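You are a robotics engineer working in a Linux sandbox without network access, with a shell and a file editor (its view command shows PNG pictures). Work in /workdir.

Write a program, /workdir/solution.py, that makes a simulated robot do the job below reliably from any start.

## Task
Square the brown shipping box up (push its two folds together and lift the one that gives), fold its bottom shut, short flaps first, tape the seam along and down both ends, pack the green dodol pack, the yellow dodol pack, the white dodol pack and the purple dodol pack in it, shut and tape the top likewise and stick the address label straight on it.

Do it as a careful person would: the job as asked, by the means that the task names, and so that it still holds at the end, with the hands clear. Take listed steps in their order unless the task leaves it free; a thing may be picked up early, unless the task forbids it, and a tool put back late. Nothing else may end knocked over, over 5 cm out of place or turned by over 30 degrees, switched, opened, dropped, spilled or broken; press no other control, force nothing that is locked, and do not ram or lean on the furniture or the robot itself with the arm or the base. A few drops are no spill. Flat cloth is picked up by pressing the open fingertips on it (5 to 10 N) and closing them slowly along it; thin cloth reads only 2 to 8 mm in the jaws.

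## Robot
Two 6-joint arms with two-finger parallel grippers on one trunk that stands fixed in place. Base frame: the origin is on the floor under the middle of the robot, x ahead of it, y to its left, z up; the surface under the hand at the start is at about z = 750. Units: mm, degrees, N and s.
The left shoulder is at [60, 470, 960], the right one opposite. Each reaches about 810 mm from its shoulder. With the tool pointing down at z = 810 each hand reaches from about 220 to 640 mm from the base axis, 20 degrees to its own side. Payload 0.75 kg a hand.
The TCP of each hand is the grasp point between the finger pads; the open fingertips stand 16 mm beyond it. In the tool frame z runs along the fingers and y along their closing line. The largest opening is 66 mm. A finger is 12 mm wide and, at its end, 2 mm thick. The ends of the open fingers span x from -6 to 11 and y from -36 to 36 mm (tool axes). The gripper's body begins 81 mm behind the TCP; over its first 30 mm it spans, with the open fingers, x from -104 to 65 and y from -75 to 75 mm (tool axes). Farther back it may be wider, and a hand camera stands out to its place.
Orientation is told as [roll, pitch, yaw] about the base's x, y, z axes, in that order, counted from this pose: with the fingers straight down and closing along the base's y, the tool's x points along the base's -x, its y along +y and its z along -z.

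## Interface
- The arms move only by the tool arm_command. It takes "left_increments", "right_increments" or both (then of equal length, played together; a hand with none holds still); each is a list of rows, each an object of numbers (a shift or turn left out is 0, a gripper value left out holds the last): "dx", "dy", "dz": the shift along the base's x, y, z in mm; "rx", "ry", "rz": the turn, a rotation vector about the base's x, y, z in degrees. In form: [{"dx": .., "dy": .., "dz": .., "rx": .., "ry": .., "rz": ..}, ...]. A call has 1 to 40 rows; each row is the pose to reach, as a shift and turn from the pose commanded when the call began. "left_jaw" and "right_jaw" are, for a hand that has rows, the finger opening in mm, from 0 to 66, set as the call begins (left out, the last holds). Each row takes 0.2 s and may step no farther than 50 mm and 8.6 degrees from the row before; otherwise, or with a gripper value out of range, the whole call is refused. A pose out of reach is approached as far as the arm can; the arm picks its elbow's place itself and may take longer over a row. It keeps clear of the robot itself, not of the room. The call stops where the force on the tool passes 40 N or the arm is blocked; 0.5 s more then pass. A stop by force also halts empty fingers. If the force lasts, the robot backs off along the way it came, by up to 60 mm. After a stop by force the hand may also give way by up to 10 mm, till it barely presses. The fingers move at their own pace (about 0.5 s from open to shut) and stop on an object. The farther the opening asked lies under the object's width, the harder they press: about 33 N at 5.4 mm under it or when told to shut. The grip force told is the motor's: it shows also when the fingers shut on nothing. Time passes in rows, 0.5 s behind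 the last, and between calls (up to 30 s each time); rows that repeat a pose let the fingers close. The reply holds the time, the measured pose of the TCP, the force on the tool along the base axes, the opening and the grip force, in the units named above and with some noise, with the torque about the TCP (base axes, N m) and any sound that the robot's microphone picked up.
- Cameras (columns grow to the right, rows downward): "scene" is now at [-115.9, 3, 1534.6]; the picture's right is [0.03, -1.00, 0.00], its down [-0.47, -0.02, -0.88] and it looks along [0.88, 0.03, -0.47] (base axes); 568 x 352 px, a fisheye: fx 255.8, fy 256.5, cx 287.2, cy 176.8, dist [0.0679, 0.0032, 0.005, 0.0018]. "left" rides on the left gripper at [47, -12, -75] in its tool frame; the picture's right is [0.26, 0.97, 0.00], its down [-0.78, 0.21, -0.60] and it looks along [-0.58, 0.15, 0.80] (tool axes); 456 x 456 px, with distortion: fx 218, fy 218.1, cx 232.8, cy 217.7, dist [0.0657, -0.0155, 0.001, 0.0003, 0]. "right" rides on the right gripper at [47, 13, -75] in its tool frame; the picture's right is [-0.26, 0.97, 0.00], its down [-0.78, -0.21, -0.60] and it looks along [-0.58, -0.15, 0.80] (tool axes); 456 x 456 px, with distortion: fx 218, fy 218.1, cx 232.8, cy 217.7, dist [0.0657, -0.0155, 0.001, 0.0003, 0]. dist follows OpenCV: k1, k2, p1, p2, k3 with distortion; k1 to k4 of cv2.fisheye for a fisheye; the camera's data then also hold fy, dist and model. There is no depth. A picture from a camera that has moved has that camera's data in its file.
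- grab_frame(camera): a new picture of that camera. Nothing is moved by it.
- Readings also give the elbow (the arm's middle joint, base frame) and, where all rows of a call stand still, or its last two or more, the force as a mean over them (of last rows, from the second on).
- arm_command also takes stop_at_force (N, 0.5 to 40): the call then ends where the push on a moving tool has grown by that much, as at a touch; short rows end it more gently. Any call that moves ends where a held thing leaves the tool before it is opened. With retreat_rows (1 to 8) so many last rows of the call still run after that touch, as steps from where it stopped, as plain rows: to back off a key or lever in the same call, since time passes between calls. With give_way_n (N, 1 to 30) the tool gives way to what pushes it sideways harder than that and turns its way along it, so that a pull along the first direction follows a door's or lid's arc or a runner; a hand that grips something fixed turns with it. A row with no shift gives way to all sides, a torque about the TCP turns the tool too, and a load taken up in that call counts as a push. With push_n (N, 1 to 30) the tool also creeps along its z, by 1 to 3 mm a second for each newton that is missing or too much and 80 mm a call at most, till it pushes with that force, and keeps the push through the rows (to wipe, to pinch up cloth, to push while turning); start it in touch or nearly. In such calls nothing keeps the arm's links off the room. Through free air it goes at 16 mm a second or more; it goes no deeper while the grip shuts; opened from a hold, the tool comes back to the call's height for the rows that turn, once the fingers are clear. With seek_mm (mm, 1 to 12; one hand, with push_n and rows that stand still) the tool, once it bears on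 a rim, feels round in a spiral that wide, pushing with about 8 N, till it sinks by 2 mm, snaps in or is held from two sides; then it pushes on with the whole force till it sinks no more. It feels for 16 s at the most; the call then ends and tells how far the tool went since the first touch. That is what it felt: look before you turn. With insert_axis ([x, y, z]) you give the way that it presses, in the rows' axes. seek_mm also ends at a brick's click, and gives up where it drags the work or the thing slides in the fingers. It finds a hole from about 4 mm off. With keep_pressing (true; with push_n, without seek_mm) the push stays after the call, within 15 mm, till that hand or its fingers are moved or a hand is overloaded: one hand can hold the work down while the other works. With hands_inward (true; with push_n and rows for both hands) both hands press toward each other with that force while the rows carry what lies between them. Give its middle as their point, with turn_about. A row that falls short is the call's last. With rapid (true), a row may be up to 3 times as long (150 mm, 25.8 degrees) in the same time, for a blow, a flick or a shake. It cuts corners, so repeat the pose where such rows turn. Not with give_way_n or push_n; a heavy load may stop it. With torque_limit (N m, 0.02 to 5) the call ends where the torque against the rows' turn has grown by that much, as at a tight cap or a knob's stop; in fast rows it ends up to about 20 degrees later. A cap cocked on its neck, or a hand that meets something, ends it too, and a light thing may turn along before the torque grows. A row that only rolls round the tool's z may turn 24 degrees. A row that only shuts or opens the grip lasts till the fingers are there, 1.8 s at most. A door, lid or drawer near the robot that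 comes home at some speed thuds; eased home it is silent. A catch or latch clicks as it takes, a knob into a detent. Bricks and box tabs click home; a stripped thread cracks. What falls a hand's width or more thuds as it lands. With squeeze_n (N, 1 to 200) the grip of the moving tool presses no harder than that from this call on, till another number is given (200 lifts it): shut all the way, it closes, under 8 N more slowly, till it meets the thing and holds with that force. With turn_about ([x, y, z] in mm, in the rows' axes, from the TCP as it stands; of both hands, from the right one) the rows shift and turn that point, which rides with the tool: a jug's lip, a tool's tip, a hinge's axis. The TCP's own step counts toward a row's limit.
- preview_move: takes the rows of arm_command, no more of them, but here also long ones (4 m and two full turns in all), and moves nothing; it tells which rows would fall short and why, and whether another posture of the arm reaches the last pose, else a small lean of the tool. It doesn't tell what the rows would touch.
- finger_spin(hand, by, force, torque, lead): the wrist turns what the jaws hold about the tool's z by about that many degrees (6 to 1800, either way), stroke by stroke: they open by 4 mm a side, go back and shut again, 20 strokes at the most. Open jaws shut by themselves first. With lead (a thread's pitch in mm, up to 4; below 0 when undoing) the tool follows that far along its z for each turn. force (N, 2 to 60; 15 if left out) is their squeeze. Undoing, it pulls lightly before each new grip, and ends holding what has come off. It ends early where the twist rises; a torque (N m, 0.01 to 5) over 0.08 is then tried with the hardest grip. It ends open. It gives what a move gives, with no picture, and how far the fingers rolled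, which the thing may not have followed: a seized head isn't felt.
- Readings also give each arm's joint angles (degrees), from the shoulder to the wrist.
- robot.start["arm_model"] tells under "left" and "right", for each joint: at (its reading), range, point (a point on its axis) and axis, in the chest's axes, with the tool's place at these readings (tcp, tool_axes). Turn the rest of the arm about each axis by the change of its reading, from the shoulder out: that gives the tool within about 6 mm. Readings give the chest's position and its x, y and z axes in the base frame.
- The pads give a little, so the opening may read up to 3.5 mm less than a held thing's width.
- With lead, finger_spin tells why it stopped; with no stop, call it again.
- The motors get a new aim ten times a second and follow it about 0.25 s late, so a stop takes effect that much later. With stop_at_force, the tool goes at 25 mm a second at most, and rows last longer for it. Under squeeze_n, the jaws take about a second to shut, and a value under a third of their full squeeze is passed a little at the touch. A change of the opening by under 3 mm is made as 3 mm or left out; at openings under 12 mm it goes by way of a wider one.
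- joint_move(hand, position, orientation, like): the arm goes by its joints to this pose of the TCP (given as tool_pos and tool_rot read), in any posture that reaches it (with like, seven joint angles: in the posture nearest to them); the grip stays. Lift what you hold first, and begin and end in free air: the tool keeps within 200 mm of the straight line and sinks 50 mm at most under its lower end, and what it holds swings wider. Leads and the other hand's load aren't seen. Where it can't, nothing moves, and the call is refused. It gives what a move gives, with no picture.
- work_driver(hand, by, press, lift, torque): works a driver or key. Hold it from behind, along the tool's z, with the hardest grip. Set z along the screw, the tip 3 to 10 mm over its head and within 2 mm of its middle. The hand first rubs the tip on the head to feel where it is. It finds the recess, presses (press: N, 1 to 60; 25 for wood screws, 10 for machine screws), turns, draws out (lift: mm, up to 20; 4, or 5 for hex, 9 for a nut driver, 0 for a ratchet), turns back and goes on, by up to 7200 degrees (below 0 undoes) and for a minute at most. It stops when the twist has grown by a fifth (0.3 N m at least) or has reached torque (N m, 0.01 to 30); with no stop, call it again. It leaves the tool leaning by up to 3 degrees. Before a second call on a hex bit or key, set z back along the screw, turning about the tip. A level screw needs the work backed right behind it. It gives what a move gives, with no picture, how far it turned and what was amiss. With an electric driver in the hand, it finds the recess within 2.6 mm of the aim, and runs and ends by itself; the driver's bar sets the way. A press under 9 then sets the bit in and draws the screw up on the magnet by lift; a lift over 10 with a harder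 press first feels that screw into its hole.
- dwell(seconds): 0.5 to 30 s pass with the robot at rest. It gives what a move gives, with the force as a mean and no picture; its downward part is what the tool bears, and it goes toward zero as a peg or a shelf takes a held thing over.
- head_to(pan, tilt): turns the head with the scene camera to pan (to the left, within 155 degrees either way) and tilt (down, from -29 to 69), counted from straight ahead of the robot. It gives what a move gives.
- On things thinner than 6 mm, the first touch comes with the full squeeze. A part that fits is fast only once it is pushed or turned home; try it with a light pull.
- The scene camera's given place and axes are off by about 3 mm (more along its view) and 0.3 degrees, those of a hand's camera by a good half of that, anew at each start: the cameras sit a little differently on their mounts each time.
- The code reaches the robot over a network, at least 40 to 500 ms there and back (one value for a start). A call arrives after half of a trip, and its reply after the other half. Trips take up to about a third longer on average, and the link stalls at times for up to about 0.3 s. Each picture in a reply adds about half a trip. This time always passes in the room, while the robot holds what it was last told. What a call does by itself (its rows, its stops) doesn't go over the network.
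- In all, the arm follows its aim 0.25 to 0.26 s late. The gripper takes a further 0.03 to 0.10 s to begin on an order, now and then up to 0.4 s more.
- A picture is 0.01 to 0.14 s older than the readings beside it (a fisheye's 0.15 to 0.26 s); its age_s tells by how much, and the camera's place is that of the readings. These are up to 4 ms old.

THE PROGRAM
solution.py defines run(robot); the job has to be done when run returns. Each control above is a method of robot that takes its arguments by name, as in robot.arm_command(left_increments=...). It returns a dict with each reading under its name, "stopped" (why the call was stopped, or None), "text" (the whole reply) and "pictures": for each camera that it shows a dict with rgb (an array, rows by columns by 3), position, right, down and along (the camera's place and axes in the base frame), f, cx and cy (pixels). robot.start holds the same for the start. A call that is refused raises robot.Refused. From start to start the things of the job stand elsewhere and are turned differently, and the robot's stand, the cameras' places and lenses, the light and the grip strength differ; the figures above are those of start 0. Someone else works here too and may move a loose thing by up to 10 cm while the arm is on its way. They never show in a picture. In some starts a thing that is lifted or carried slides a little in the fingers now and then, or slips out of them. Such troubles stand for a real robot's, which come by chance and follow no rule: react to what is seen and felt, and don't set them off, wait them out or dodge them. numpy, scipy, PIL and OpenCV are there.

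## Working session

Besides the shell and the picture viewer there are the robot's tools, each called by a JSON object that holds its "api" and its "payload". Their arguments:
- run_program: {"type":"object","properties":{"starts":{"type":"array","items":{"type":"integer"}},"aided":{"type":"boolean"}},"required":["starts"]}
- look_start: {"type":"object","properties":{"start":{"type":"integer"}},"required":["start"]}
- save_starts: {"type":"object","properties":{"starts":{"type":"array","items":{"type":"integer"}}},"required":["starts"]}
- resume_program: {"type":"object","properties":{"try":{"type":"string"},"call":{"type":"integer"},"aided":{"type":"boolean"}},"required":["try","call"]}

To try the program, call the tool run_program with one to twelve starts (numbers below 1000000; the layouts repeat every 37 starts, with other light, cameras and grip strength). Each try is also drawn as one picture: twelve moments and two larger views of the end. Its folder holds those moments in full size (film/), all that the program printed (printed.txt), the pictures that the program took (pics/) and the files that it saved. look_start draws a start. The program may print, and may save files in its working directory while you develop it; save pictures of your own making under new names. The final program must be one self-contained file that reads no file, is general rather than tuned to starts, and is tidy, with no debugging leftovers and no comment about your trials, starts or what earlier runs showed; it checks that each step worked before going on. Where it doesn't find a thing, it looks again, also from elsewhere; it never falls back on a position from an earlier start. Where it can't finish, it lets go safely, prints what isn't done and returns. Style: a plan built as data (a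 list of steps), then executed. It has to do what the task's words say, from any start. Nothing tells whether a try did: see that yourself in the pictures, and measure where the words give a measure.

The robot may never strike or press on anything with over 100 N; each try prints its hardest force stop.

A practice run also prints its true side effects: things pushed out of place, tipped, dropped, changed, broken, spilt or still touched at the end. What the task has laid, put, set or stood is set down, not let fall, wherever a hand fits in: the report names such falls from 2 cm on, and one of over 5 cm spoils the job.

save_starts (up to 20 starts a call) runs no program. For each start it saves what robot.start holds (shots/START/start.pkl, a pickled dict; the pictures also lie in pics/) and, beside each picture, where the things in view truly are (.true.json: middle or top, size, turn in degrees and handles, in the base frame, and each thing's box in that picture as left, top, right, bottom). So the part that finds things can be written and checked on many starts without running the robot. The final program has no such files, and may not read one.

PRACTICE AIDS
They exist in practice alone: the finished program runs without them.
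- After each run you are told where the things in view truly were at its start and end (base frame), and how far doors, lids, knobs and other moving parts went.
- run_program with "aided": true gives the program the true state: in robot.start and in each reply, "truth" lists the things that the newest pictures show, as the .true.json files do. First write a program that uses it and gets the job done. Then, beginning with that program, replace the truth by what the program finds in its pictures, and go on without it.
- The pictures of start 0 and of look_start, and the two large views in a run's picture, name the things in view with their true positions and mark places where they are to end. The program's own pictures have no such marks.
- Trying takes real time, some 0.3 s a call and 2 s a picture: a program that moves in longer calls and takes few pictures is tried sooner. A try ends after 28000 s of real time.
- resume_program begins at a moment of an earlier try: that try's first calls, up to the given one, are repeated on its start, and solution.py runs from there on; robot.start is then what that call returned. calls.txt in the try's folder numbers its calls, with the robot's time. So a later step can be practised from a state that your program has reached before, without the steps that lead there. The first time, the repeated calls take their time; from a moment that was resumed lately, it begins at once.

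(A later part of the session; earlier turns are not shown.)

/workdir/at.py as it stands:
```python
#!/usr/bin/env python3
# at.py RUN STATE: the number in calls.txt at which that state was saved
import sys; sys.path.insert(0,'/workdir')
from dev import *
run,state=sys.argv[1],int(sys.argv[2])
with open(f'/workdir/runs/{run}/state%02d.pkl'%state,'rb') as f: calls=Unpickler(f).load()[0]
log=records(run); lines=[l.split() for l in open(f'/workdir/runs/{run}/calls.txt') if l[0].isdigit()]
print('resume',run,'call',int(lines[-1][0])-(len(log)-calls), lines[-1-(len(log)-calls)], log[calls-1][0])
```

```bash
cd /workdir; cat prog/80_*
```

```text
# ---------------------------------------------------------------- the steps

def take_pack(world, name, hand, grasp):
    world.rest(OTHER[hand])
    paths = world.reach(name, lambda _: taking_pack(world.places[name], grasp), {hand: PACK_OPENING})
    world.play(paths, "come", "grasp", step=12)
    if not 43 < world.grip(hand, 0, squeeze=12) < 51:
        raise Failed(f"the {name} pack is not square between the fingers")
    world[hand].hold(name, inv(grasp))
    world.play(paths, "lift", step=12)


def release_pack(world, paths):
    (hand,) = paths
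    if not 43 < world[hand].opening < 51:
        raise Failed(f"the {world[hand].holds} pack has slipped")
    world.play(paths, "come", "enter", step=15)
    world.play(paths, "put", step=5)
    world.grip(hand, 62)
    world[hand].hold(None)
    world.play(paths, "leave", step=20)


def put_pack(world, hand, place):
    name = world[hand].holds
    paths = {hand: world.approach(hand, putting_pack(place, inv(world[hand].in_hand)), but=name)[0]}
    world.places[name] = place
    release_pack(world, paths)
    world.find(name, world.look(hand))


def slide(world, name, goal):
    """Draws the box or a pack over the bench."""
    def paths_for(_):
        if name != "box":
            return sliding(world.places[name], goal, [PACK_SIZE * UP], 8)
        if world.box.stance == "lying":
            return sliding(world.box.place, goal, [(x, 0, 11) for x in (-50, 50, -120, 120)], 11)
        return sliding(world.box.place, goal, [(0, -20, world.box.lid[2, 3] - BENCH_Z)], 16)

    opening = WIDE_OPEN if name == "box" else 15.0
    hand = world.handy(paths_for(None), opening, name)
    world.rest(OTHER[hand])
    paths = world.reach(name, paths_for, {hand: opening})
    world.play(paths, "come")
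    world.play(paths, "press", "draw", step=6, turn=2)
    world.play(paths, "leave", step=10)
    if name == "box":
        world.box.place = goal
        world.rest(hand)
        world.find_box()
    else:
        world.places[name] = goal
        world.find(name, world.look(hand))


def put_aside(world, names=PACK_COLOURS):
    """Takes packs from the bench to their waiting places."""
    grasps = [pack_grasp(tilt, ahead) for ahead in (0, -18, 18) for tilt in (10, 25, 40)]
    for _ in range(9):
        names = [name for name in names if world.places[name][2, 3] < DECK_Z - 1]
        if not names:
            return world.rest(*SIDE)
        move = plan_taking(world, names, grasps, lambda hand, grasp: putting_pack(waiting_place(world, hand), grasp))
        if move:
            take_pack(world, *move)
            put_pack(world, move[1], waiting_place(world, move[1]))
        else:
            name = min(names, key=lambda name: world.places[name][0, 3])
            slide(world, name, freer_place(world, name))
    raise Failed("the packs cannot be put aside")


def turn_box(world, goal):
    """Brings the open box to a place, unless it is there."""
    for _ in range(3):
        place = world.box.place
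        if norm(place[:3, 3] - goal[:3, 3]) < 14 and abs(wrap(yaw_of(place) - yaw_of(goal), 180)) < 6:
            return
        paths = world.reach("box", lambda _: turning(world.box, goal), {"right": PINCH_OPENING})
        carry_box(world, paths, world.box.but(place=goal))
    raise Failed("the box does not stay where it is put")


def carry_box(world, paths, result):
    """Carries the box by one flap."""
    world.box_may_be = [world.box, result]
    world.play(paths, "come", "grasp", step=12)
    if not 0.5 < world.grip("right", 0) < 8:
        raise Failed("the flap is not between the fingers")
    world.play(paths, "lift", step=8)
    world.play(paths, "carry", step=15, turn=5)
    world.play(paths, "put", step=6)
    world.box = result
    world.grip("right", PINCH_OPENING)
    world.play(paths, "leave", step=15)
    world.find_box(world.look("scene"))


def lay_out(world):
    """Slides the lying box to where it can be squared up; gives the shift that it needs meanwhile."""
    for _ in range(4):
        start, shift = plan_squaring(world)
        if np.allclose(start, world.box.place):
            return shift
        slide(world, "box", start)
    raise Failed("the box does not stay where it is put")


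def loosen(world):
    for openings in LOOSENING_OPENINGS:
        if world.box.square < LOOSE:
            lay_out(world)
            paths = world.reach("box", lambda hand: loosening(world.box, hand, openings[hand]), openings)
            world.box_may_be = [world.box.but(square=square) for square in (25, 42, 2)]
            world.play(paths, "come")
            world.play(paths, "push", step=4)
            world.play(paths, "lift", step=6)
            gave = norm(apply(world["left"].T, TIP) - apply(world["right"].T, TIP)) < LENGTH + WIDTH - 2
            world.wait(8 if gave else 1)
            world.play(paths, "leave" if gave else "lower", step=8)
            world.rest(*SIDE)
            world.find_box(like=world.box_may_be)
    if world.box.square < LOOSE:
        raise Failed("neither fold gives")


def square_up(world):
    for seconds in (30, 60, 90):
        shift = lay_out(world)
        paths = world.reach("box", lambda hand: squaring(world.box, shift, hand), SQUARING_OPENINGS)
        place = world.box.place @ pose(None, -shift * X)
        world.box_may_be = [Box("lying", place, square) for square in (90, 72, 52, 28, 2)]
        world.play(paths, "come")
        world.play(paths, "grip", step=5)
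        world.play(paths, "lift", step=10)
        world.play(paths, "overbend", step=8)
        world.wait(seconds)
        world.play(paths, "ease", step=10)
        world.play(paths, "leave", step=12)
        world.box = Box("lying", place)
        world.rest(*SIDE)
        if world.find_box(like=world.box_may_be).square > SQUARE:
            return
    raise Failed("the box does not stay square")


def stand_up(world):
    goal = crosswise(world.station)
    if world.box.stance == "lying":
        paths = world.reach("box", lambda _: standing_up(world.box, goal), {"right": PINCH_OPENING})
        carry_box(world, paths, Box("bottom up", goal, world.box.square))


def fold_short_flaps(world):
    turn_box(world, crosswise(world.station))
    paths = world.reach("box", lambda hand: overbending(world.box, hand), BOTH_OPEN)
    world.play(paths, "come")
    world.play(paths, "fold", step=8)
    world.expect(SIDE, 12, "the short flaps do not go down")
    world.wait(25)
    world.play(paths, "leave", step=12)
    world.box.flaps[[NEAR, FAR]] = 92
    world.find_box(world.look("scene"))


def straddle(world, paths):
    """With both long flaps down under the two hands, the left one takes them over."""
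    left, right = ({hand: paths[hand]} for hand in SIDE)
    world.expect(SIDE, 16, "the long flaps do not go down")
    world.box.flaps[:] = 90
    world.play(right, "hold", step=5, turn=3)
    world.wait(15)
    world["left"].tip = vec(11, 34, 16)
    world.play(left, "swing", step=4, turn=3)
    world["left"].tip = vec(11, 0, 16)
    world.play(left, "hold", step=4, turn=3)
    world.play(right, "leave", step=12)


def shut_bottom(world):
    turn_box(world, world.station)
    paths = world.reach("box", lambda hand: shutting_long(world.box, hand), BOTH_OPEN)
    world.play(paths, "come")
    world.play(paths, "fold", step=8)
    straddle(world, paths)


def shut_top(world):
    short = world.reach("box", lambda hand: shutting_short(world.box, hand), SHORT_OPENINGS)
    left, right = ({hand: short[hand]} for hand in SIDE)
    world.play(short, "come")
    world.play(short, "fold", step=8)
    world.expect(SIDE, 16, "the short flaps do not go down")
    world.play(right, "span", "press", step=4)
    world.play(left, "leave", step=12)
    world.box.flaps[[NEAR, FAR]] = 90
    paths = {}
    for hand in SIDE:
        paths.update(world.reach("box", lambda _: shutting_long(world.box, hand), {hand: WIDE_OPEN}))
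        world.play({hand: paths[hand]}, "come")
        world.play({hand: paths[hand]}, "fold", step=8)
        if hand == "left":
            world.box.flaps[LEFT] = 90
            world.play(right, "leave", step=12)
    straddle(world, paths)


def take_gun(world):
    arm = world["right"]
    paths = world.reach("gun", lambda _: taking_gun(world.places["gun"]), {"right": GUN_OPENING})
    world.play(paths, "come", "grasp", step=10)
    if not 18 < world.grip("right", 0) < 26:
        raise Failed("the gun's handle is not between the fingers")
    arm.hold("gun", inv(GUN_GRASP))
    world.play(paths, "lift", step=8)


def put_gun_back(world):
    arm = world["right"]
    paths = {"right": world.approach("right", putting_gun(world.places["gun"], arm.in_hand), but="gun")[0]}
    world.play(paths, "come", "lower", step=12)
    world.play(paths, "put", step=4)
    world.grip("right", GUN_OPENING)
    arm.hold(None)
    world.play(paths, "leave", step=12)
    world.find("gun", world.look("right"))


def tape(world):
    """Tapes the seam while the left hand holds the flaps down."""
    arm = world["right"]

    def look_again():
        views = [world.look("scene"), world.look("right")]
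        world.find_in_hand("right", *views)
        arm.tip = apply(arm.in_hand, ROLLER)
        return {"left": holding_seam(world.box)}, {"right": taping(world.box, arm.in_hand)}

    take_gun(world)
    world.find_box(world.look("scene"))
    world.approach("right", [taping(world.box, arm.in_hand)])
    left, right = look_again()
    world.play(right, "come", step=20, turn=5)
    world.play(right, "up", "begin", step=5, turn=3)
    world.play(left, "leave", step=12)
    world.play(right, "along", step=5, turn=3)
    world.play(left, "steady", step=8)
    world.play(right, "down", "cut", step=4, turn=3)
    world.play(right, "leave", step=15)
    world.play(left, "free", step=15)
    put_gun_back(world)
    world.rest(*SIDE)
    world.find_box()


def turn_over(world):
    if world.box.stance == "upright":
        return
    goal = landing(world.station)
    world.box_may_be = [world.box, Box("upright", goal)]
    paths = world.reach("box", lambda hand: flipping(world.box, goal, hand), BOTH_OPEN)
    world.play(paths, "come", step=20)
    world.play(paths, "clasp", step=4)
    world.play(paths, "lift", step=10)
    world.play(paths, "rise", step=15, turn=4)
    world.play(paths, "roll", turn=5)
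    world.play(paths, "lower", step=15, turn=4)
    world.play(paths, "put", step=5)
    world.box = Box("upright", goal)
    world.play(paths, "leave", step=10)
    world.find_box(world.look("scene"))


def open_wide(world):
    turn_box(world, world.station)
    paths = world.reach("box", lambda hand: flaring(world.box, hand), BOTH_OPEN)
    world.play(paths, "come", "enter", step=15)
    world.play(paths, "bend", step=6)
    world.wait(8)
    world.play(paths, "leave", step=12)
    world.box.flaps = FLARED.copy()
    world.rest(*SIDE)
    world.find_box()


def pack(world, name):
    def plan():
        return plan_taking(world, [name], [pack_grasp(*SLOTS[name][2:])], lambda _, grasp: packing(world.box, name, grasp))

    if not plan():
        put_aside(world, [name])
    if not (move := plan()):
        raise Failed(f"no hand can bring the {name} pack into the box")
    hand = move[1]
    take_pack(world, *move)
    paths = world.reach("box", lambda _: packing(world.box, name, inv(world[hand].in_hand)), {hand: None})
    del world.places[name]
    release_pack(world, paths)


def stick_label(world):
    world.rest(*SIDE)
    view = world.look("scene")
    world.find_box(view)
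    world.find("feeder", view)
    place, hand, grasp = plan_labelling(world)
    if place is not world.box.place:
        slide(world, "box", place)
        place, hand, grasp = plan_labelling(world)
    arm, helper = world[hand], OTHER[hand]

    paths = world.reach("feeder", lambda _: [taking_label(world.places["feeder"], grasp)], {hand: LABEL_OPENING})
    world.play(paths, "come", "grasp", step=8)
    world.grip(hand, 0)
    arm.hold("label", inv(grasp) @ LABEL_DROOP)
    world.shapes["feeder"] = FEEDER
    world.play(paths, "peel", step=5, turn=3)

    world.approach(hand, [laying_label(world.box, grasp)])
    world.go_to(helper, world.viewpoint(helper, apply(arm.T, TIP + 30 * UP), 230))
    views = world.look("scene"), world.look(helper)
    world.find_box(*views)
    world.find_in_hand(hand, *views)
    laying = {hand: laying_label(world.box, LABEL_DROOP @ inv(arm.in_hand))}
    world.play(laying, "come", step=10)
    world.play(laying, "lay", step=4)
    arm.hold(None)
    pressing = {helper: world.approach(helper, dabbing(world.box, LABEL_DABS), DAB_OPENING, also=arm.solids().grown(6))[0]}
    world.play(pressing, "come", "press", step=5)
    world.play(laying, "ease", jaws={hand: 12}, hold=3)
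    world.play(laying, "leave", step=3)
    world.play(laying, "away", step=15)
    world.rest(hand)
    world.play(pressing, "dab", step=6)
    world.play(pressing, "leave", step=15)
    world.go_to(helper, world.viewpoint(helper, world.box.lid[:3, 3], 260))
    world.look(helper)
    world.rest(helper)


def put_down(world, hand):
    """Empties a hand: what it still holds goes back; what it has lost is sought below it."""
    arm, name = world[hand], world[hand].holds
    if name in GRIP_WIDTHS and abs(arm.opening - GRIP_WIDTHS[name]) < 5:
        return put_gun_back(world) if name == "gun" else put_pack(world, hand, waiting_place(world, hand))
    if name in GRIP_WIDTHS:
        x, y = arm.held.at(arm.T).middles[0, :2]
        world.places[name] = level(x, y, DECK_Z if x < GROUNDS[DECK_Z][2] else BENCH_Z, 0)
    arm.hold(None)
    if arm.opening < WIDE_OPEN - 4:
        world.grip(hand, min(max(arm.opening + 15, PINCH_OPENING), WIDE_OPEN))


def let_go(world):
    """Frees the hands and takes them out of the way."""
    for hand in SIDE:
        world.swing(hand, world[hand].q)
    for hand in sorted(SIDE, key=lambda h: not world[h].holds):
        put_down(world, hand)
        world.rest(hand)


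def take_stock(world):
    """After a mishap: looks where the things are and what has become of the box."""
    let_go(world)
    if world.station is not None:
        view = world.look("scene")
        world.find_box(view, like=[world.box] + world.box_may_be)
        for name in list(world.places):
            world.find(name, view)
```

```bash
cd /workdir; cat prog/40_*; cat prog/95_* prog/96_*; cat bd.sh; cat dry.py
```

```text
# ---------------------------------------------------------------- pictures

BENCH_RGB = vec(95, 135, 168)
# Hue, its tolerance, and the ranges of saturation and brightness, once the bench's blue is made BENCH_RGB.
COLOURS = {"bench": (-127, 35, (0.2, 9), (25, 999)), "card": (60, 28, (0.1, 0.85), (35, 999)),
           "tape": (58, 18, (0.3, 9), (20, 999)), "red": (26, 18, (0.35, 9), (25, 999)),
           "green": (148, 40, (0.25, 9), (25, 999)), "yellow": (86, 17, (0.26, 9), (45, 999)),
           "purple": (-56, 35, (0.25, 9), (25, 999)), "white": (0, 999, (-9, 0.26), (135, 999)),
           "slate": (0, 999, (-9, 0.27), (-99, 128)), "black": (0, 999, (-9, 0.3), (-99, 85)),
           "deck": (0, 999, (-9, 0.27), (-99, 165))}
# What things may stand on, by its height: its colour and how far it goes along x.
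GROUNDS = {BENCH_Z: ("bench", 220, 760), DECK_Z: ("deck", -180, 180)}


def between(values, low, high, soft):
    return np.clip(np.minimum(values - low, high - values) / soft + 0.5, 0, 1)


def sample(image, pixels):
    """The image's values between its pixels."""
    flat = np.clip(pixels, -9, 9999).reshape(-1, 2).astype(np.float32)
    grid = np.resize(flat, (len(flat) // 1000 + 1, 1000, 2))
    values = cv2.remap(image, grid[..., 0], grid[..., 1], cv2.INTER_LINEAR, borderMode=cv2.BORDER_REPLICATE)
    return values.reshape((-1,) + image.shape[2:])[:len(flat)].reshape(pixels.shape[:-1] + image.shape[2:])


class View:
    """A picture with the lens and the pose (camera to base) it was taken with."""

    def __init__(self, picture, gains=np.ones(3)):
        axes = np.column_stack([picture["right"], picture["down"], picture["along"]])
        self.T = pose(Rotation.from_matrix(axes).as_matrix(), picture["position"])
        self.f, self.c = vec(picture["f"], picture["fy"]), vec(picture["cx"], picture["cy"])
        self.dist, self.fisheye = np.asarray(picture["dist"], float), picture["model"] == "fisheye"
        rgb = cv2.GaussianBlur(np.asarray(picture["rgb"], np.float32), (0, 0), 0.6)
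        blue = rgb[(rgb[..., 2] > 1.35 * rgb[..., 0]) & (rgb[..., 1] > 1.15 * rgb[..., 0]) & (rgb[..., 2] > 60)]
        self.gains = BENCH_RGB / np.median(blue, 0) if len(blue) > 6000 else gains
        self.rgb = rgb * self.gains.astype(np.float32)
        # What is overexposed has no colour of its own.
        burnt = np.clip((rgb.min(-1, keepdims=True) - 215) / 30, 0, 1)
        r, g, b = np.moveaxis(self.rgb * (1 - burnt) + 255 * burnt, -1, 0)
        self.brightness = (r + g + b) / 3
        self.hue = np.degrees(np.arctan2((r + g) / 2 - b, r - g))
        self.saturation = np.hypot((r + g) / 2 - b, r - g) / (self.brightness + 15)
        self.hidden = np.zeros(r.shape, np.float32)
        self.maps = {}

    @property
    def eye(self):
        return self.T[:3, 3]

    def likeness(self, colour):
        """For each pixel, from 0 to 1: does it have this colour?"""
        if colour not in self.maps:
            hue, tolerance, saturation, brightness = COLOURS[colour]
            self.maps[colour] = (between(wrap(self.hue - hue), -tolerance, tolerance, 12)
                                 * between(self.saturation, *saturation, 0.12)
                                 * between(self.brightness, *brightness, 30))
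        return self.maps[colour]

    def project(self, points):
        """Where points show; far outside the picture if they are behind the camera."""
        x, y, z = np.moveaxis(apply(inv(self.T), points), -1, 0)
        k = self.dist
        if self.fisheye:
            r = np.hypot(x, y) + 1e-9
            t = np.arctan2(r, z)
            s = t * (1 + k[0] * t ** 2 + k[1] * t ** 4 + k[2] * t ** 6 + k[3] * t ** 8) / r
            u, v = x * s, y * s
        else:
            x, y = x / np.maximum(z, 1e-3), y / np.maximum(z, 1e-3)
            r2 = np.minimum(x * x + y * y, 3.0)
            s = 1 + k[0] * r2 + k[1] * r2 ** 2 + k[4] * r2 ** 3
            u = x * s + 2 * k[2] * x * y + k[3] * (r2 + 2 * x * x)
            v = y * s + k[2] * (r2 + 2 * y * y) + 2 * k[3] * x * y
        return np.stack([u, v], -1) * self.f + self.c

    def rays(self, pixels):
        """Unit directions, in the base frame, that these pixels look along."""
        K = np.array([[self.f[0], 0, self.c[0]], [0, self.f[1], self.c[1]], [0, 0, 1]])
        undistort = cv2.fisheye.undistortPoints if self.fisheye else cv2.undistortPoints
        xy = undistort(np.reshape(pixels, (-1, 1, 2)).astype(float), K, self.dist).reshape(-1, 2)
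        d = np.c_[xy, np.ones(len(xy))] @ self.T[:3, :3].T
        return d / np.linalg.norm(d, axis=1, keepdims=True)

    def shows(self, pixels, border=3):
        """Whether these pixels are in the picture and free of the robot."""
        size = np.array(self.hidden.shape[::-1])
        return ((pixels >= border) & (pixels < size - 1 - border)).all(-1) & (sample(self.hidden, pixels) < 0.5)

    def covered(self, solids):
        """A coarse mask of the part of the picture that these solids cover."""
        rows, columns = self.hidden.shape
        grid = np.stack(np.meshgrid(np.arange(1.5, columns, 4), np.arange(1.5, rows, 4)), -1)
        mask = np.isfinite(solids.hits(self.eye, self.rays(grid))).any(1).reshape(grid.shape[:2])
        return cv2.resize(mask.astype(np.float32), (columns, rows), interpolation=cv2.INTER_LINEAR)


def camera_pose(arm, eye, target, roll):
    """The tool pose whose camera stands at `eye` and has `target` in the part of its picture free of the fingers."""
    z = unit(target - eye)
    y = unit(cross(z, cross(unit(target - arm.shoulder + 150 * UP), z) + 0.3 * cross(UP, z)))
    R = np.column_stack([cross(y, z), y, z]) @ rot(UP, roll) @ rot(X, -20)
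    return pose(R, eye) @ inv(CAMERA_IN_TOOL[arm.hand])


# ---------------------------------------------------------------- finding known shapes in pictures

def search(view, solids, middle, radius, yaws, known):
    """Level poses near `middle` in which a thing explains the picture's colours, with their scores, the best first.

    `known` masks what other things cover.
    """
    points = solids.points(40)
    height, size = points[:, 2].mean(), np.linalg.norm(points - UP * points[:, 2].mean(), axis=1).max()
    pitch, (ground, nearest, farthest) = max(2.5, size / 32, radius / 140), GROUNDS[round(middle[2])]

    def grid(half):
        steps = np.arange(-math.ceil(half / pitch), math.ceil(half / pitch) + 1) * pitch
        return np.stack(np.meshgrid(middle[0] + steps, middle[1] + steps, middle[2] + height, indexing="ij"), -1)[:, :, 0]

    plane, patch = grid(radius + 1.5 * size), grid(1.5 * size)
    pixels = view.project(plane)
    free = view.shows(pixels) * (1 - sample(known, pixels))
    colours = [colour for colour in dict.fromkeys(solids.colours) if colour in COLOURS]
    maps = {c: ((sample(view.likeness(c), pixels) - 0.35) * free).astype(np.float32) for c in colours + [ground]}
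    scores = []
    for yaw in yaws:
        depth = solids.at(level(*middle, yaw)).hits(view.eye, (patch - view.eye).reshape(-1, 3))
        seen = np.where(np.isfinite(depth.min(1)), np.array(solids.colours)[depth.argmin(1)], "")
        seen = seen.reshape(patch.shape[:2])
        inside = (seen != "").astype(np.float32)
        ring = cv2.dilate(inside, np.ones((7, 7))) - inside
        inside, ring = inside / inside.sum(), ring / ring.sum()
        scores.append(cv2.filter2D(maps[ground], -1, 0.4 * ring - inside) + sum(
            cv2.filter2D(maps[c], -1, inside * (seen == c) - 0.6 * ring / len(colours)) for c in colours))
    score, turn = np.max(scores, 0), np.argmax(scores, 0)
    allowed = np.linalg.norm(plane[..., :2] - middle[:2], axis=-1) <= radius
    allowed &= (plane[..., 0] > nearest) & (plane[..., 0] < farthest)
    found = []
    while allowed.any() and len(found) < 5:
        best = np.unravel_index(np.argmax(np.where(allowed, score, -9)), score.shape)
        found.append((score[best], level(*plane[best][:2], middle[2], yaws[turn[best]])))
        allowed &= np.linalg.norm(plane - plane[best], axis=-1) > size
    return found


def edge_samples(solids, view):
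    """Places along all edges, a few pixels apart: which solid, where on it, and the way the edge runs."""
    index, local, run = [], [], []
    for i, size in enumerate(solids.sizes):
        pitch = max(2.0, norm(solids.middles[i] - view.eye) / view.f[0] * (2.0 if view.fisheye else 6.0))
        lines = [(axis, np.insert(signs, axis, 0.0)) for axis in range(3)
                 for signs in itertools.product((-1.0, 1.0), repeat=2)]
        if solids.rounds[i]:
            eye = (view.eye - solids.middles[i]) @ solids.axes[i]
            grazing = [atan(eye[1], eye[0]) + s * acos(size[0] / math.hypot(eye[0], eye[1])) for s in (-1, 1)]
            lines = [(2, vec(cos(a), sin(a), 0)) for a in grazing]
            a = np.linspace(0, 2 * math.pi, math.ceil(2 * math.pi * size[0] / pitch), endpoint=False)
            for end in (-1, 1):
                local.append(np.c_[np.cos(a), np.sin(a), np.full(len(a), end)])
                run.append(np.c_[-np.sin(a), np.cos(a), 0 * a])
        for axis, centre in lines:
            count = int(2 * size[axis] / pitch)
            local.append(centre + np.outer((np.arange(count) + 0.5) / max(count, 1) * 2 - 1, np.eye(3)[axis]))
            run.append(np.tile(np.eye(3)[axis], (count, 1)))
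        index += [i] * (sum(map(len, local)) - len(index))
    return np.array(index), np.concatenate(local), np.einsum("nij,nj->ni", solids.axes[index], np.concatenate(run))


def outline(view, solids, others):
    """The edge samples at which the picture should change colour, their outward normals and both colours."""
    index, local, run = edge_samples(solids, view)
    points = solids.place(index, local)
    pixels = view.project(points)
    normals = (view.project(points + run) - pixels) @ ((0, -1), (1, 0))
    normals /= np.linalg.norm(normals, axis=1, keepdims=True) + 1e-9
    keep = view.shows(pixels + 3 * normals) & view.shows(pixels - 3 * normals)
    index, local, points, pixels, normals = (a[keep] for a in (index, local, points, pixels, normals))
    if not len(index):
        return index, local, pixels, normals, index, index
    scene = solids + others
    names = np.array(scene.colours + ["other"])
    depth = scene.hits(view.eye, view.rays(pixels + normals * vec(-2.5, -0.2, 0, 0.2, 2.5)[:, None, None]))
    depth = np.c_[depth, np.full(len(depth), 1e6)].reshape(5, len(index), -1)
    first = names[depth.argmin(-1)]
    own = np.array(solids.colours)[index]
    keep = ((first[0] == first[1]) & (first[3] == first[4]) & ((first[1] == own) != (first[3] == own))
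            & (depth[2].min(-1) > np.linalg.norm(points - view.eye, axis=1) - 3))
    flipped = first[3] == own
    normals[flipped] *= -1
    return tuple(a[keep] for a in (index, local, pixels, normals, own, np.where(flipped, first[1], first[3])))


def match_edges(view, pixels, normals, inner, outer, reach):
    """How far along each normal the expected change of colour lies, and how clear it is (0 where there is none)."""
    steps = np.arange(-reach - 3, reach + 3.1, 0.5)
    lines = pixels[:, None] + normals[:, None] * steps[:, None]
    rgb = sample(view.rgb, lines)
    slope = np.linalg.norm(rgb[:, 2:] - rgb[:, :-2], axis=-1)[:, 4:-4]
    inside, outside = np.zeros(lines.shape[:2]), np.zeros(lines.shape[:2])
    for own, beyond in set(zip(inner, outer)):
        if own in COLOURS and beyond != "robot":
            rows = (inner == own) & (outer == beyond)
            inside[rows] = sample(view.likeness(own), lines[rows])
            outside[rows] = sample(view.likeness(beyond), lines[rows]) if beyond in COLOURS else 0.5 - inside[rows] / 2
            if beyond in ("bench", "deck"):
                inside[rows] = np.maximum(inside[rows], 0.4 - outside[rows])
    fit = (inside[:, :-12] + inside[:, 2:-10]) * (outside[:, 10:-2] + outside[:, 12:]) / 4 * view.shows(lines[:, 6:-6])
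    before, at, after = slope[:, :-2], slope[:, 1:-1], slope[:, 2:]
    clarity = fit * (at >= before) * (at > after) * at / (at + 12) * (at > 5)
    rows, best = np.arange(len(pixels)), (clarity * (1 - 0.4 * np.abs(steps[6:-6]) / reach)).argmax(1)
    peak = (before - after)[rows, best] / np.minimum((before - 2 * at + after)[rows, best], -1e-6) / 4
    return steps[6:-6][best] + np.clip(peak, -0.25, 0.25), clarity[rows, best]


def fit_edges(views, model, guess, spread, others, reaches=(6, 3, 1.5), cameras=None, first=None):
    """Fits the numbers of `model` to the pictures; `cameras` may set the views' poses from them too.

    Gives the numbers and, for each view, how many edge samples it should show and how many of them fit.
    """
    numbers, spread = np.array(guess if first is None else first, float), np.array(spread, float)

    def build(numbers):
        if cameras:
            cameras(numbers)
        return model(numbers)

    for reach in reaches:
        solids, matches = build(numbers), []
        for view in views:
            index, local, pixels, normals, inner, outer = outline(view, solids, others)
            shift, clarity = match_edges(view, pixels, normals, inner, outer, reach)
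            telling = np.isin(inner, list(COLOURS)) & np.isin(outer, list(COLOURS))
            matches.append((view, index, local, pixels + normals * shift[:, None], normals, clarity, telling))

        def misses(numbers):
            solids = build(numbers)
            return [((view.project(solids.place(index, local)) - target) * normals).sum(1)
                    for view, index, local, target, normals, _, _ in matches]

        clarity = np.concatenate([match[5] for match in matches])
        miss = np.concatenate(misses(numbers))
        slopes = np.array([np.concatenate(misses(numbers + 0.05 * e)) - miss for e in np.eye(len(numbers))]).T / 0.05
        change = np.zeros(len(numbers))
        for scale in np.geomspace(reach, max(0.4, reach / 4), 6):
            weights = 4 * clarity * (clarity > 0.08) / (1 + ((miss + slopes @ change) / scale) ** 2) ** 1.5
            change = -np.linalg.solve(slopes.T * weights @ slopes + np.diag(spread ** -2.0),
                                      slopes.T @ (weights * miss) + (numbers - guess) / spread ** 2)
        numbers = numbers + change
    return numbers, np.array([(match[6].sum(), ((np.abs(miss) < 1) & (match[5] > 0.08) & match[6]).sum())
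                              for match, miss in zip(matches, misses(numbers))])


def slid(T, numbers):
    """A pose turned about the upright and shifted on the bench."""
    return pose(rot(UP, numbers[2]) @ T[:3, :3], T[:3, 3] + (numbers[0], numbers[1], 0))


def locate(views, solids, middle, radius, yaws, things, room):
    """How well and where a thing shows in the first view, refined in all of them; (0, None) if it does not show."""
    view, found = views[0], [(0.0, None)]
    known, rough = view.covered(things), []
    for score, T in search(view, solids, middle, radius, yaws, known):
        rough += search(view, solids, T[:3, 3], 25, yaw_of(T) + np.arange(-12, 13, 3), known)[:1] if score > 0.2 else []
    for score, T in rough:
        numbers, counts = fit_edges(views, lambda p: solids.at(slid(T, p)), np.zeros(3), (10, 10, 10), things + room,
                                    (4, 2, 1.5) if view.fisheye else (9, 4, 2))
        expected, fitting = counts.sum(0)
        if score > 0.35 and fitting >= max(12, 0.45 * expected):
            found.append((score + fitting / expected, slid(T, numbers)))
    return max(found, key=lambda pair: pair[0])



# ---------------------------------------------------------------- development only
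import pickle, sys, time, traceback, os
np.set_printoptions(precision=1, suppress=True, linewidth=200)
TRUTH, RECORD, OFFLINE = {}, [], False


class Recorder:
    def __init__(self, robot):
        self.robot, self.Refused, self.start = robot, robot.Refused, robot.start
        if len(robot.start.get("pictures", {})) < 3:
            self.start = dict(robot.start, pictures=pickle.load(open("/workdir/shots/0/start.pkl", "rb"))["pictures"])
            if "left_tool_pos" not in self.start: self.start = dict(robot.dwell(seconds=0.5), pictures=self.start["pictures"])
        self.note("start", {}, self.start)

    def note(self, name, arguments, reply):
        TRUTH.update({x["name"].replace("brown shipping box", "box"): dict(x, call=len(RECORD)) for x in reply.get("truth", [])})
        if OFFLINE: RECORD.append(None); return
        r = dict(reply)
        r["pictures"] = {c: dict(p, rgb=cv2.imencode(".png", np.asarray(p["rgb"]))[1]) for c, p in reply.get("pictures", {}).items()}
        RECORD.append(None)
        with open("record.pkl", "ab") as f: pickle.dump((name, {k: v for k, v in arguments.items() if "increments" not in k}, r), f)

    def __getattr__(self, name):
        def call(**arguments):
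            try: reply = getattr(self.robot, name)(**arguments)
            except self.Refused as e:
                self.note(name, arguments, {"refused": str(e)}); raise
            self.note(name, arguments, reply)
            return reply
        return call


def true_place(name):
    x = TRUTH.get({"gun": "red tape gun", "feeder": "address label"}.get(name, name + " dodol pack"))
    if x is None: return None
    if name == "feeder": return level(*x["centre"][:2], 825, x["yaw"] + 90) @ inv(LABEL_ON_FEEDER)
    return level(*x["centre"][:2], x["foot_top_z"][0], x["yaw"])


def true_box():
    """pose of the box's own frame (z toward its top), its square angle and flaps, from the newest truth"""
    parts = {k: x for k, x in TRUTH.items() if k == "box" or k.startswith("box ") and "now" in x}
    if not parts: return None
    newest = max(x["call"] for x in parts.values())
    square = 2
    walls = [(x["call"], 180 - x["now"] if "back" in k else x["now"]) for k, x in parts.items() if "wall" in k]
    if walls: square = max(walls)[1]
    flaps = np.zeros((2, 4)); M = box_solids(square, OPEN, OPEN).middles; P, Q = [], []
    for w, n in enumerate(("front", "right", "back", "left")):
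        x = parts.get("box %s wall" % n if w else "box")
        if x and x["call"] == newest: P.append(M[w]); Q.append(x["centre"])
        for e, s in ((0, -1), (1, 1)):
            x = parts.get("box %s %s flap" % (n, ("bottom", "top")[e]))
            if x: flaps[e, w] = x["now"]
            if x and x["call"] == newest: P.append(M[w] + UP * s * HALF_HEIGHT[w]); Q.append(x["pivot"])
    P, Q = np.array(P), np.array(Q, float)
    if len(P) < 3 or np.linalg.svd(P - P.mean(0))[1][1] < 20: return None
    R = Rotation.align_vectors(Q - Q.mean(0), P - P.mean(0))[0].as_matrix()
    return pose(R, Q.mean(0) - R @ P.mean(0)), square, flaps


def place_error(A, B, period=360):
    return "-" if B is None else "%.1f %.1f %.1f" % (*(A[:2, 3] - B[:2, 3]), wrap(yaw_of(A) - yaw_of(B), period))


def box_report(world):
    t = true_box(); B = world.box
    if B is None: return ""
    s = "box %s %.0f %.0f %.0f sq %.0f %s" % (B.stance[0], *B.place[:2, 3], yaw_of(B.place), B.square, B.flaps.round().astype(int))
    if t is None: return s
    T, square, flaps = t; D = inv(B.middle) @ T; own = T[:3, :3].T @ B.middle[:3, :3]
    end = int(own[2, 2] > 0); N = np.array([-Y, -X, Y, X]); order = [int(np.argmax(N @ own @ n)) for n in N]
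    e = inv(B.place)[:3, :3] @ (B.middle[:3, 3] - T[:3, 3])
    return s + " TRUE sq %.0f %s err %.1f %.1f %.1f yaw %.1f tilt %.0f" % (square, flaps[end][order].round().astype(int), *e, wrap(yaw_of(B.middle) - yaw_of(T), 180), acos(abs(D[2, 2]))) + (" low %s" % flaps[1 - end].round().astype(int) if np.abs(flaps[1 - end] - 90 * (B.stance == "upright")).max() > 4 else "")


def save_state(world, index):
    if OFFLINE: return
    state = {k: v for k, v in vars(world).items() if k not in ("robot", "reply")}
    with open("state%02d.pkl" % index, "wb") as f: Pickler(f).dump((len(RECORD), state, dict(TRUTH)))


class Pickler(pickle.Pickler):
    def persistent_id(self, x):
        if isinstance(x, type) and x.__name__ in ("Arm", "Chain", "Box", "Solids", "View", "Layout"): return x.__name__


class Unpickler(pickle.Unpickler):
    def persistent_load(self, name): return globals()[name]


def load_state(world, path):
    with open(path, "rb") as f: calls, state, truth = Unpickler(f).load()
    vars(world).update(state); TRUTH.update({k: dict(x, call=-1) for k, x in truth.items()})
    return calls




def run(robot):
    world = World(Recorder(robot))
    if STATE:
        load_state(world, STATE)
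        for arm in world.arms.values(): arm.read(world.reply)
    look = World.find_box
    def find_box(self, *a, **k):
        try: return look(self, *a, **k)
        finally:
            if VERBOSE: print("   ", len(RECORD) - 1, box_report(self))
    World.find_box = find_box
    find = World.find
    def find_thing(self, name, *a):
        T = find(self, name, *a); P = true_place(name)
        if VERBOSE and self.station is not None and P is not None and (norm(T[:2, 3] - P[:2, 3]) > 7 or abs(wrap(yaw_of(T) - yaw_of(P), 180)) > 3): print("   ", len(RECORD) - 1, name, place_error(T, P, 180))
        return T
    World.find = find_thing
    slide_ = slide
    def slide_noted(w, name, goal):
        if VERBOSE: print("    slide", name, "to %.0f %.0f %.0f" % (*goal[:2, 3], yaw_of(goal)))
        slide_(w, name, goal)
    globals()["slide"] = slide_noted
    in_hand = World.find_in_hand
    def find_in_hand(self, hand, *a):
        H = self[hand].in_hand; in_hand(self, hand, *a); D = self[hand].in_hand @ inv(H)
        if VERBOSE: print("   ", len(RECORD) - 1, "in hand", self[hand].holds, rotvec(D[:3, :3]), D[:3, 3])
    World.find_in_hand = find_in_hand
    try:
        if "before" in globals(): before(world)
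        for index, (task, *actions) in list(enumerate(PLAN))[FIRST:UPTO]:
            t = time.process_time(); world.box_may_be = []
            for attempt in range(TRIES):
                try:
                    if attempt: take_stock(world)
                    for action in actions: action(world)
                    break
                except Failed as e:
                    print("FAILED", len(RECORD) - 1, e, [f.name for f in traceback.extract_tb(e.__traceback__)[1:]], " ".join(s[7:] for s in world.sounds).replace("rip", "r")); save_state(world, 80 + index); world.sounds.clear()
                    for c in ("scene", "left", "right"): world.look(c)
                    print("   ", box_report(world))
            else: return
            if VERBOSE or attempt or world.sounds or index % 5 == 4: print(index, task, "call", len(RECORD) - 1, "t %.0f" % world.reply["time_s"], " ".join(s[7:] for s in world.sounds).replace("rip", "r"))
            world.sounds.clear(); save_state(world, index + 1)
        if "after" in globals(): after(world)
    except Exception: traceback.print_exc(file=sys.stdout)
#!/bin/bash
# dev build: bd.sh FIRST UPTO [run whose state FIRST is loaded] [extra file]
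cd /workdir
{ cat prog/[0-8]*.py prog/90_*.py prog/95_debug.py prog/96_devrun.py
  echo; echo "FIRST, UPTO, VERBOSE, TRIES = $1, $2, ${V:-1}, ${T:-2}"
  if [ -n "$3" ] && [ "$3" != - ]; then printf 'STATE = "/workdir/runs/%s/state%02d.pkl"\n' $3 ${S:-$1}; else echo "STATE = None"; fi
  [ -n "$4" ] && cat $4; } > solution.py
python3 -m py_compile solution.py && echo built; if [ -n "$3" ] && [ "$3" != - ]; then python3 at.py $3 ${S:-$1}; fi
#!/usr/bin/env python3
# dry.py STARTS...: runs the plan on a purely kinematic robot; things are where the program takes them to be
import sys; sys.path.insert(0,'/workdir')
import warnings; warnings.simplefilter("ignore")
import dev
from dev import *
exec(compile(open('/workdir/prog/90_run.py').read(),'90_run.py','exec'),vars(dev))
class Fake:
    class Refused(Exception): pass
    def __init__(s,n):
        r=pickle.load(open('/workdir/shots/%d/start.pkl'%n,'rb'))
        s.state=dict(r,stopped=None,text=''); s.start=dict(s.state); s.calls=0
        A={h:Arm(h,r) for h in SIDE}; s.C={h:Chain(h) for h in SIDE}
        s.T={h:A[h].read_T for h in SIDE}; s.q={h:A[h].read_q for h in SIDE}; s.world=None
    def out(s,dt):
        s.state['time_s']+=dt; s.calls+=1
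        for h in SIDE:
            q=s.world[h].aim_q; T=s.C[h].tool(q)
            s.state[h+'_tool_pos']=list(T[:3,3]); s.state[h+'_tool_rot']=list(Rotation.from_matrix(T[:3,:3]@TOOL_DOWN).as_euler('xyz',degrees=True)); s.state[h+'_joint angles']=list(np.insert(q,2,0))
        return dict(s.state)
    def arm_command(s,**a):
        for h in SIDE:
            if h+'_jaw' in a:
                f=sys._getframe(4).f_code.co_name
                s.state[h+'_gripper_width']=a[h+'_jaw'] or {'take_pack':47.4,'take_gun':21.7,'carry_box':3}.get(f,0)
        return s.out(0.7+0.2*max(len(a.get(h+'_increments',[])) for h in SIDE))
    def joint_move(s,**a): return s.out(2)
    def head_to(s,**a): return s.out(1)
    def dwell(s,seconds): return s.out(seconds)
class Blind(World):
    def look(s,c): return None
    def find(s,name,*v): return s.places[name]
    def find_box(s,*v,like=()):
        if like: s.box=like[0]
        return s.box
    def find_in_hand(s,*a): pass
def table(n):
    L=layout(n); t=things(n)
    f=L['feeder'][:3,3]; ys=[L[c][1,3] for c in PACK_COLOURS]
    return TABLES.get(n%37,(230 if L['flat'][0,3]<465 else 278, max(ys)+50))
TABLES=json.load(open('/workdir/tables.json')) if os.path.exists('/workdir/tables.json') else {}
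TABLES={int(k):v for k,v in TABLES.items()}
def world_for(n,seed=None):
    L=layout(n); near,left=table(n)[:2]
    if 'gun' not in L: g=table(n)[2:]; L['gun']=level(g[0],g[1],750,g[2])
    f=Fake(n%37); w=Blind(f); f.world=w
    for h in SIDE: w.swing(h,REST)
    w.box=Box('lying',L.pop('flat'),2.0); w.places=L; w.near_edge=near
    x,y=BENCH_MAP[...,0],BENCH_MAP[...,1]; g=L['gun']
    bare=np.uint8((x>near)&(y<left)&(y>g[1,3]-(70))&(x<near+440))
    w.bare=cv2.distanceTransform(bare,cv2.DIST_L2,5)*MAP_PITCH
    w.walls=STAND+block("wall",(near+BENCH_DEPTH,-1500,700),(1200,900,1100))
    return w
if __name__=='__main__':
    log=[]
    def wrapf(name,fmt):
        g=getattr(dev,name)
        def h(*a,**k): log.append(fmt(*a,**k)); return g(*a,**k)
        setattr(dev,name,h)
    P=lambda T:'%.0f,%.0f,%.0f'%(T[0,3],T[1,3],yaw_of(T))
    wrapf('put_pack',lambda w,h,p:'%s:%s>%s'%(h[0],w[h].holds[0],P(p)))
    pl=dev.plan_labelling
    def pl2(w): r=pl(w); log.append('label %s %.0f %+.0f'%(r[1],atan(r[2][1,2],r[2][0,2]),r[2][2,1])); return r
    dev.plan_labelling=pl2
    wrapf('slide',lambda w,n,g:'slide %s %s>%s'%(n,P(w.places.get(n,w.box.place)),P(g)))
    args=sys.argv[1:]; upto=None
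    if args[0].startswith('-'): upto=int(args.pop(0)[1:])
    for n in (range(37) if args==['all'] else map(int,args)):
        w=world_for(n); log.clear(); t=time.time()
        for i,(name,*acts) in list(enumerate(dev.PLAN))[1:upto]:
            try: [a(w) for a in acts if a is not dev.calibrate]
            except Failed as e: log.append('FAILED %s: %s'%(name,e)); break
            if i==1: log.append('st %.0f,%.0f'%tuple(w.station[:2,3]))
            if i==3: log.append('sq '+P(w.box.place))
        print(n,*log,'t%.0f cpu%.0f'%(w.reply['time_s'],time.time()-t),flush=True)
```

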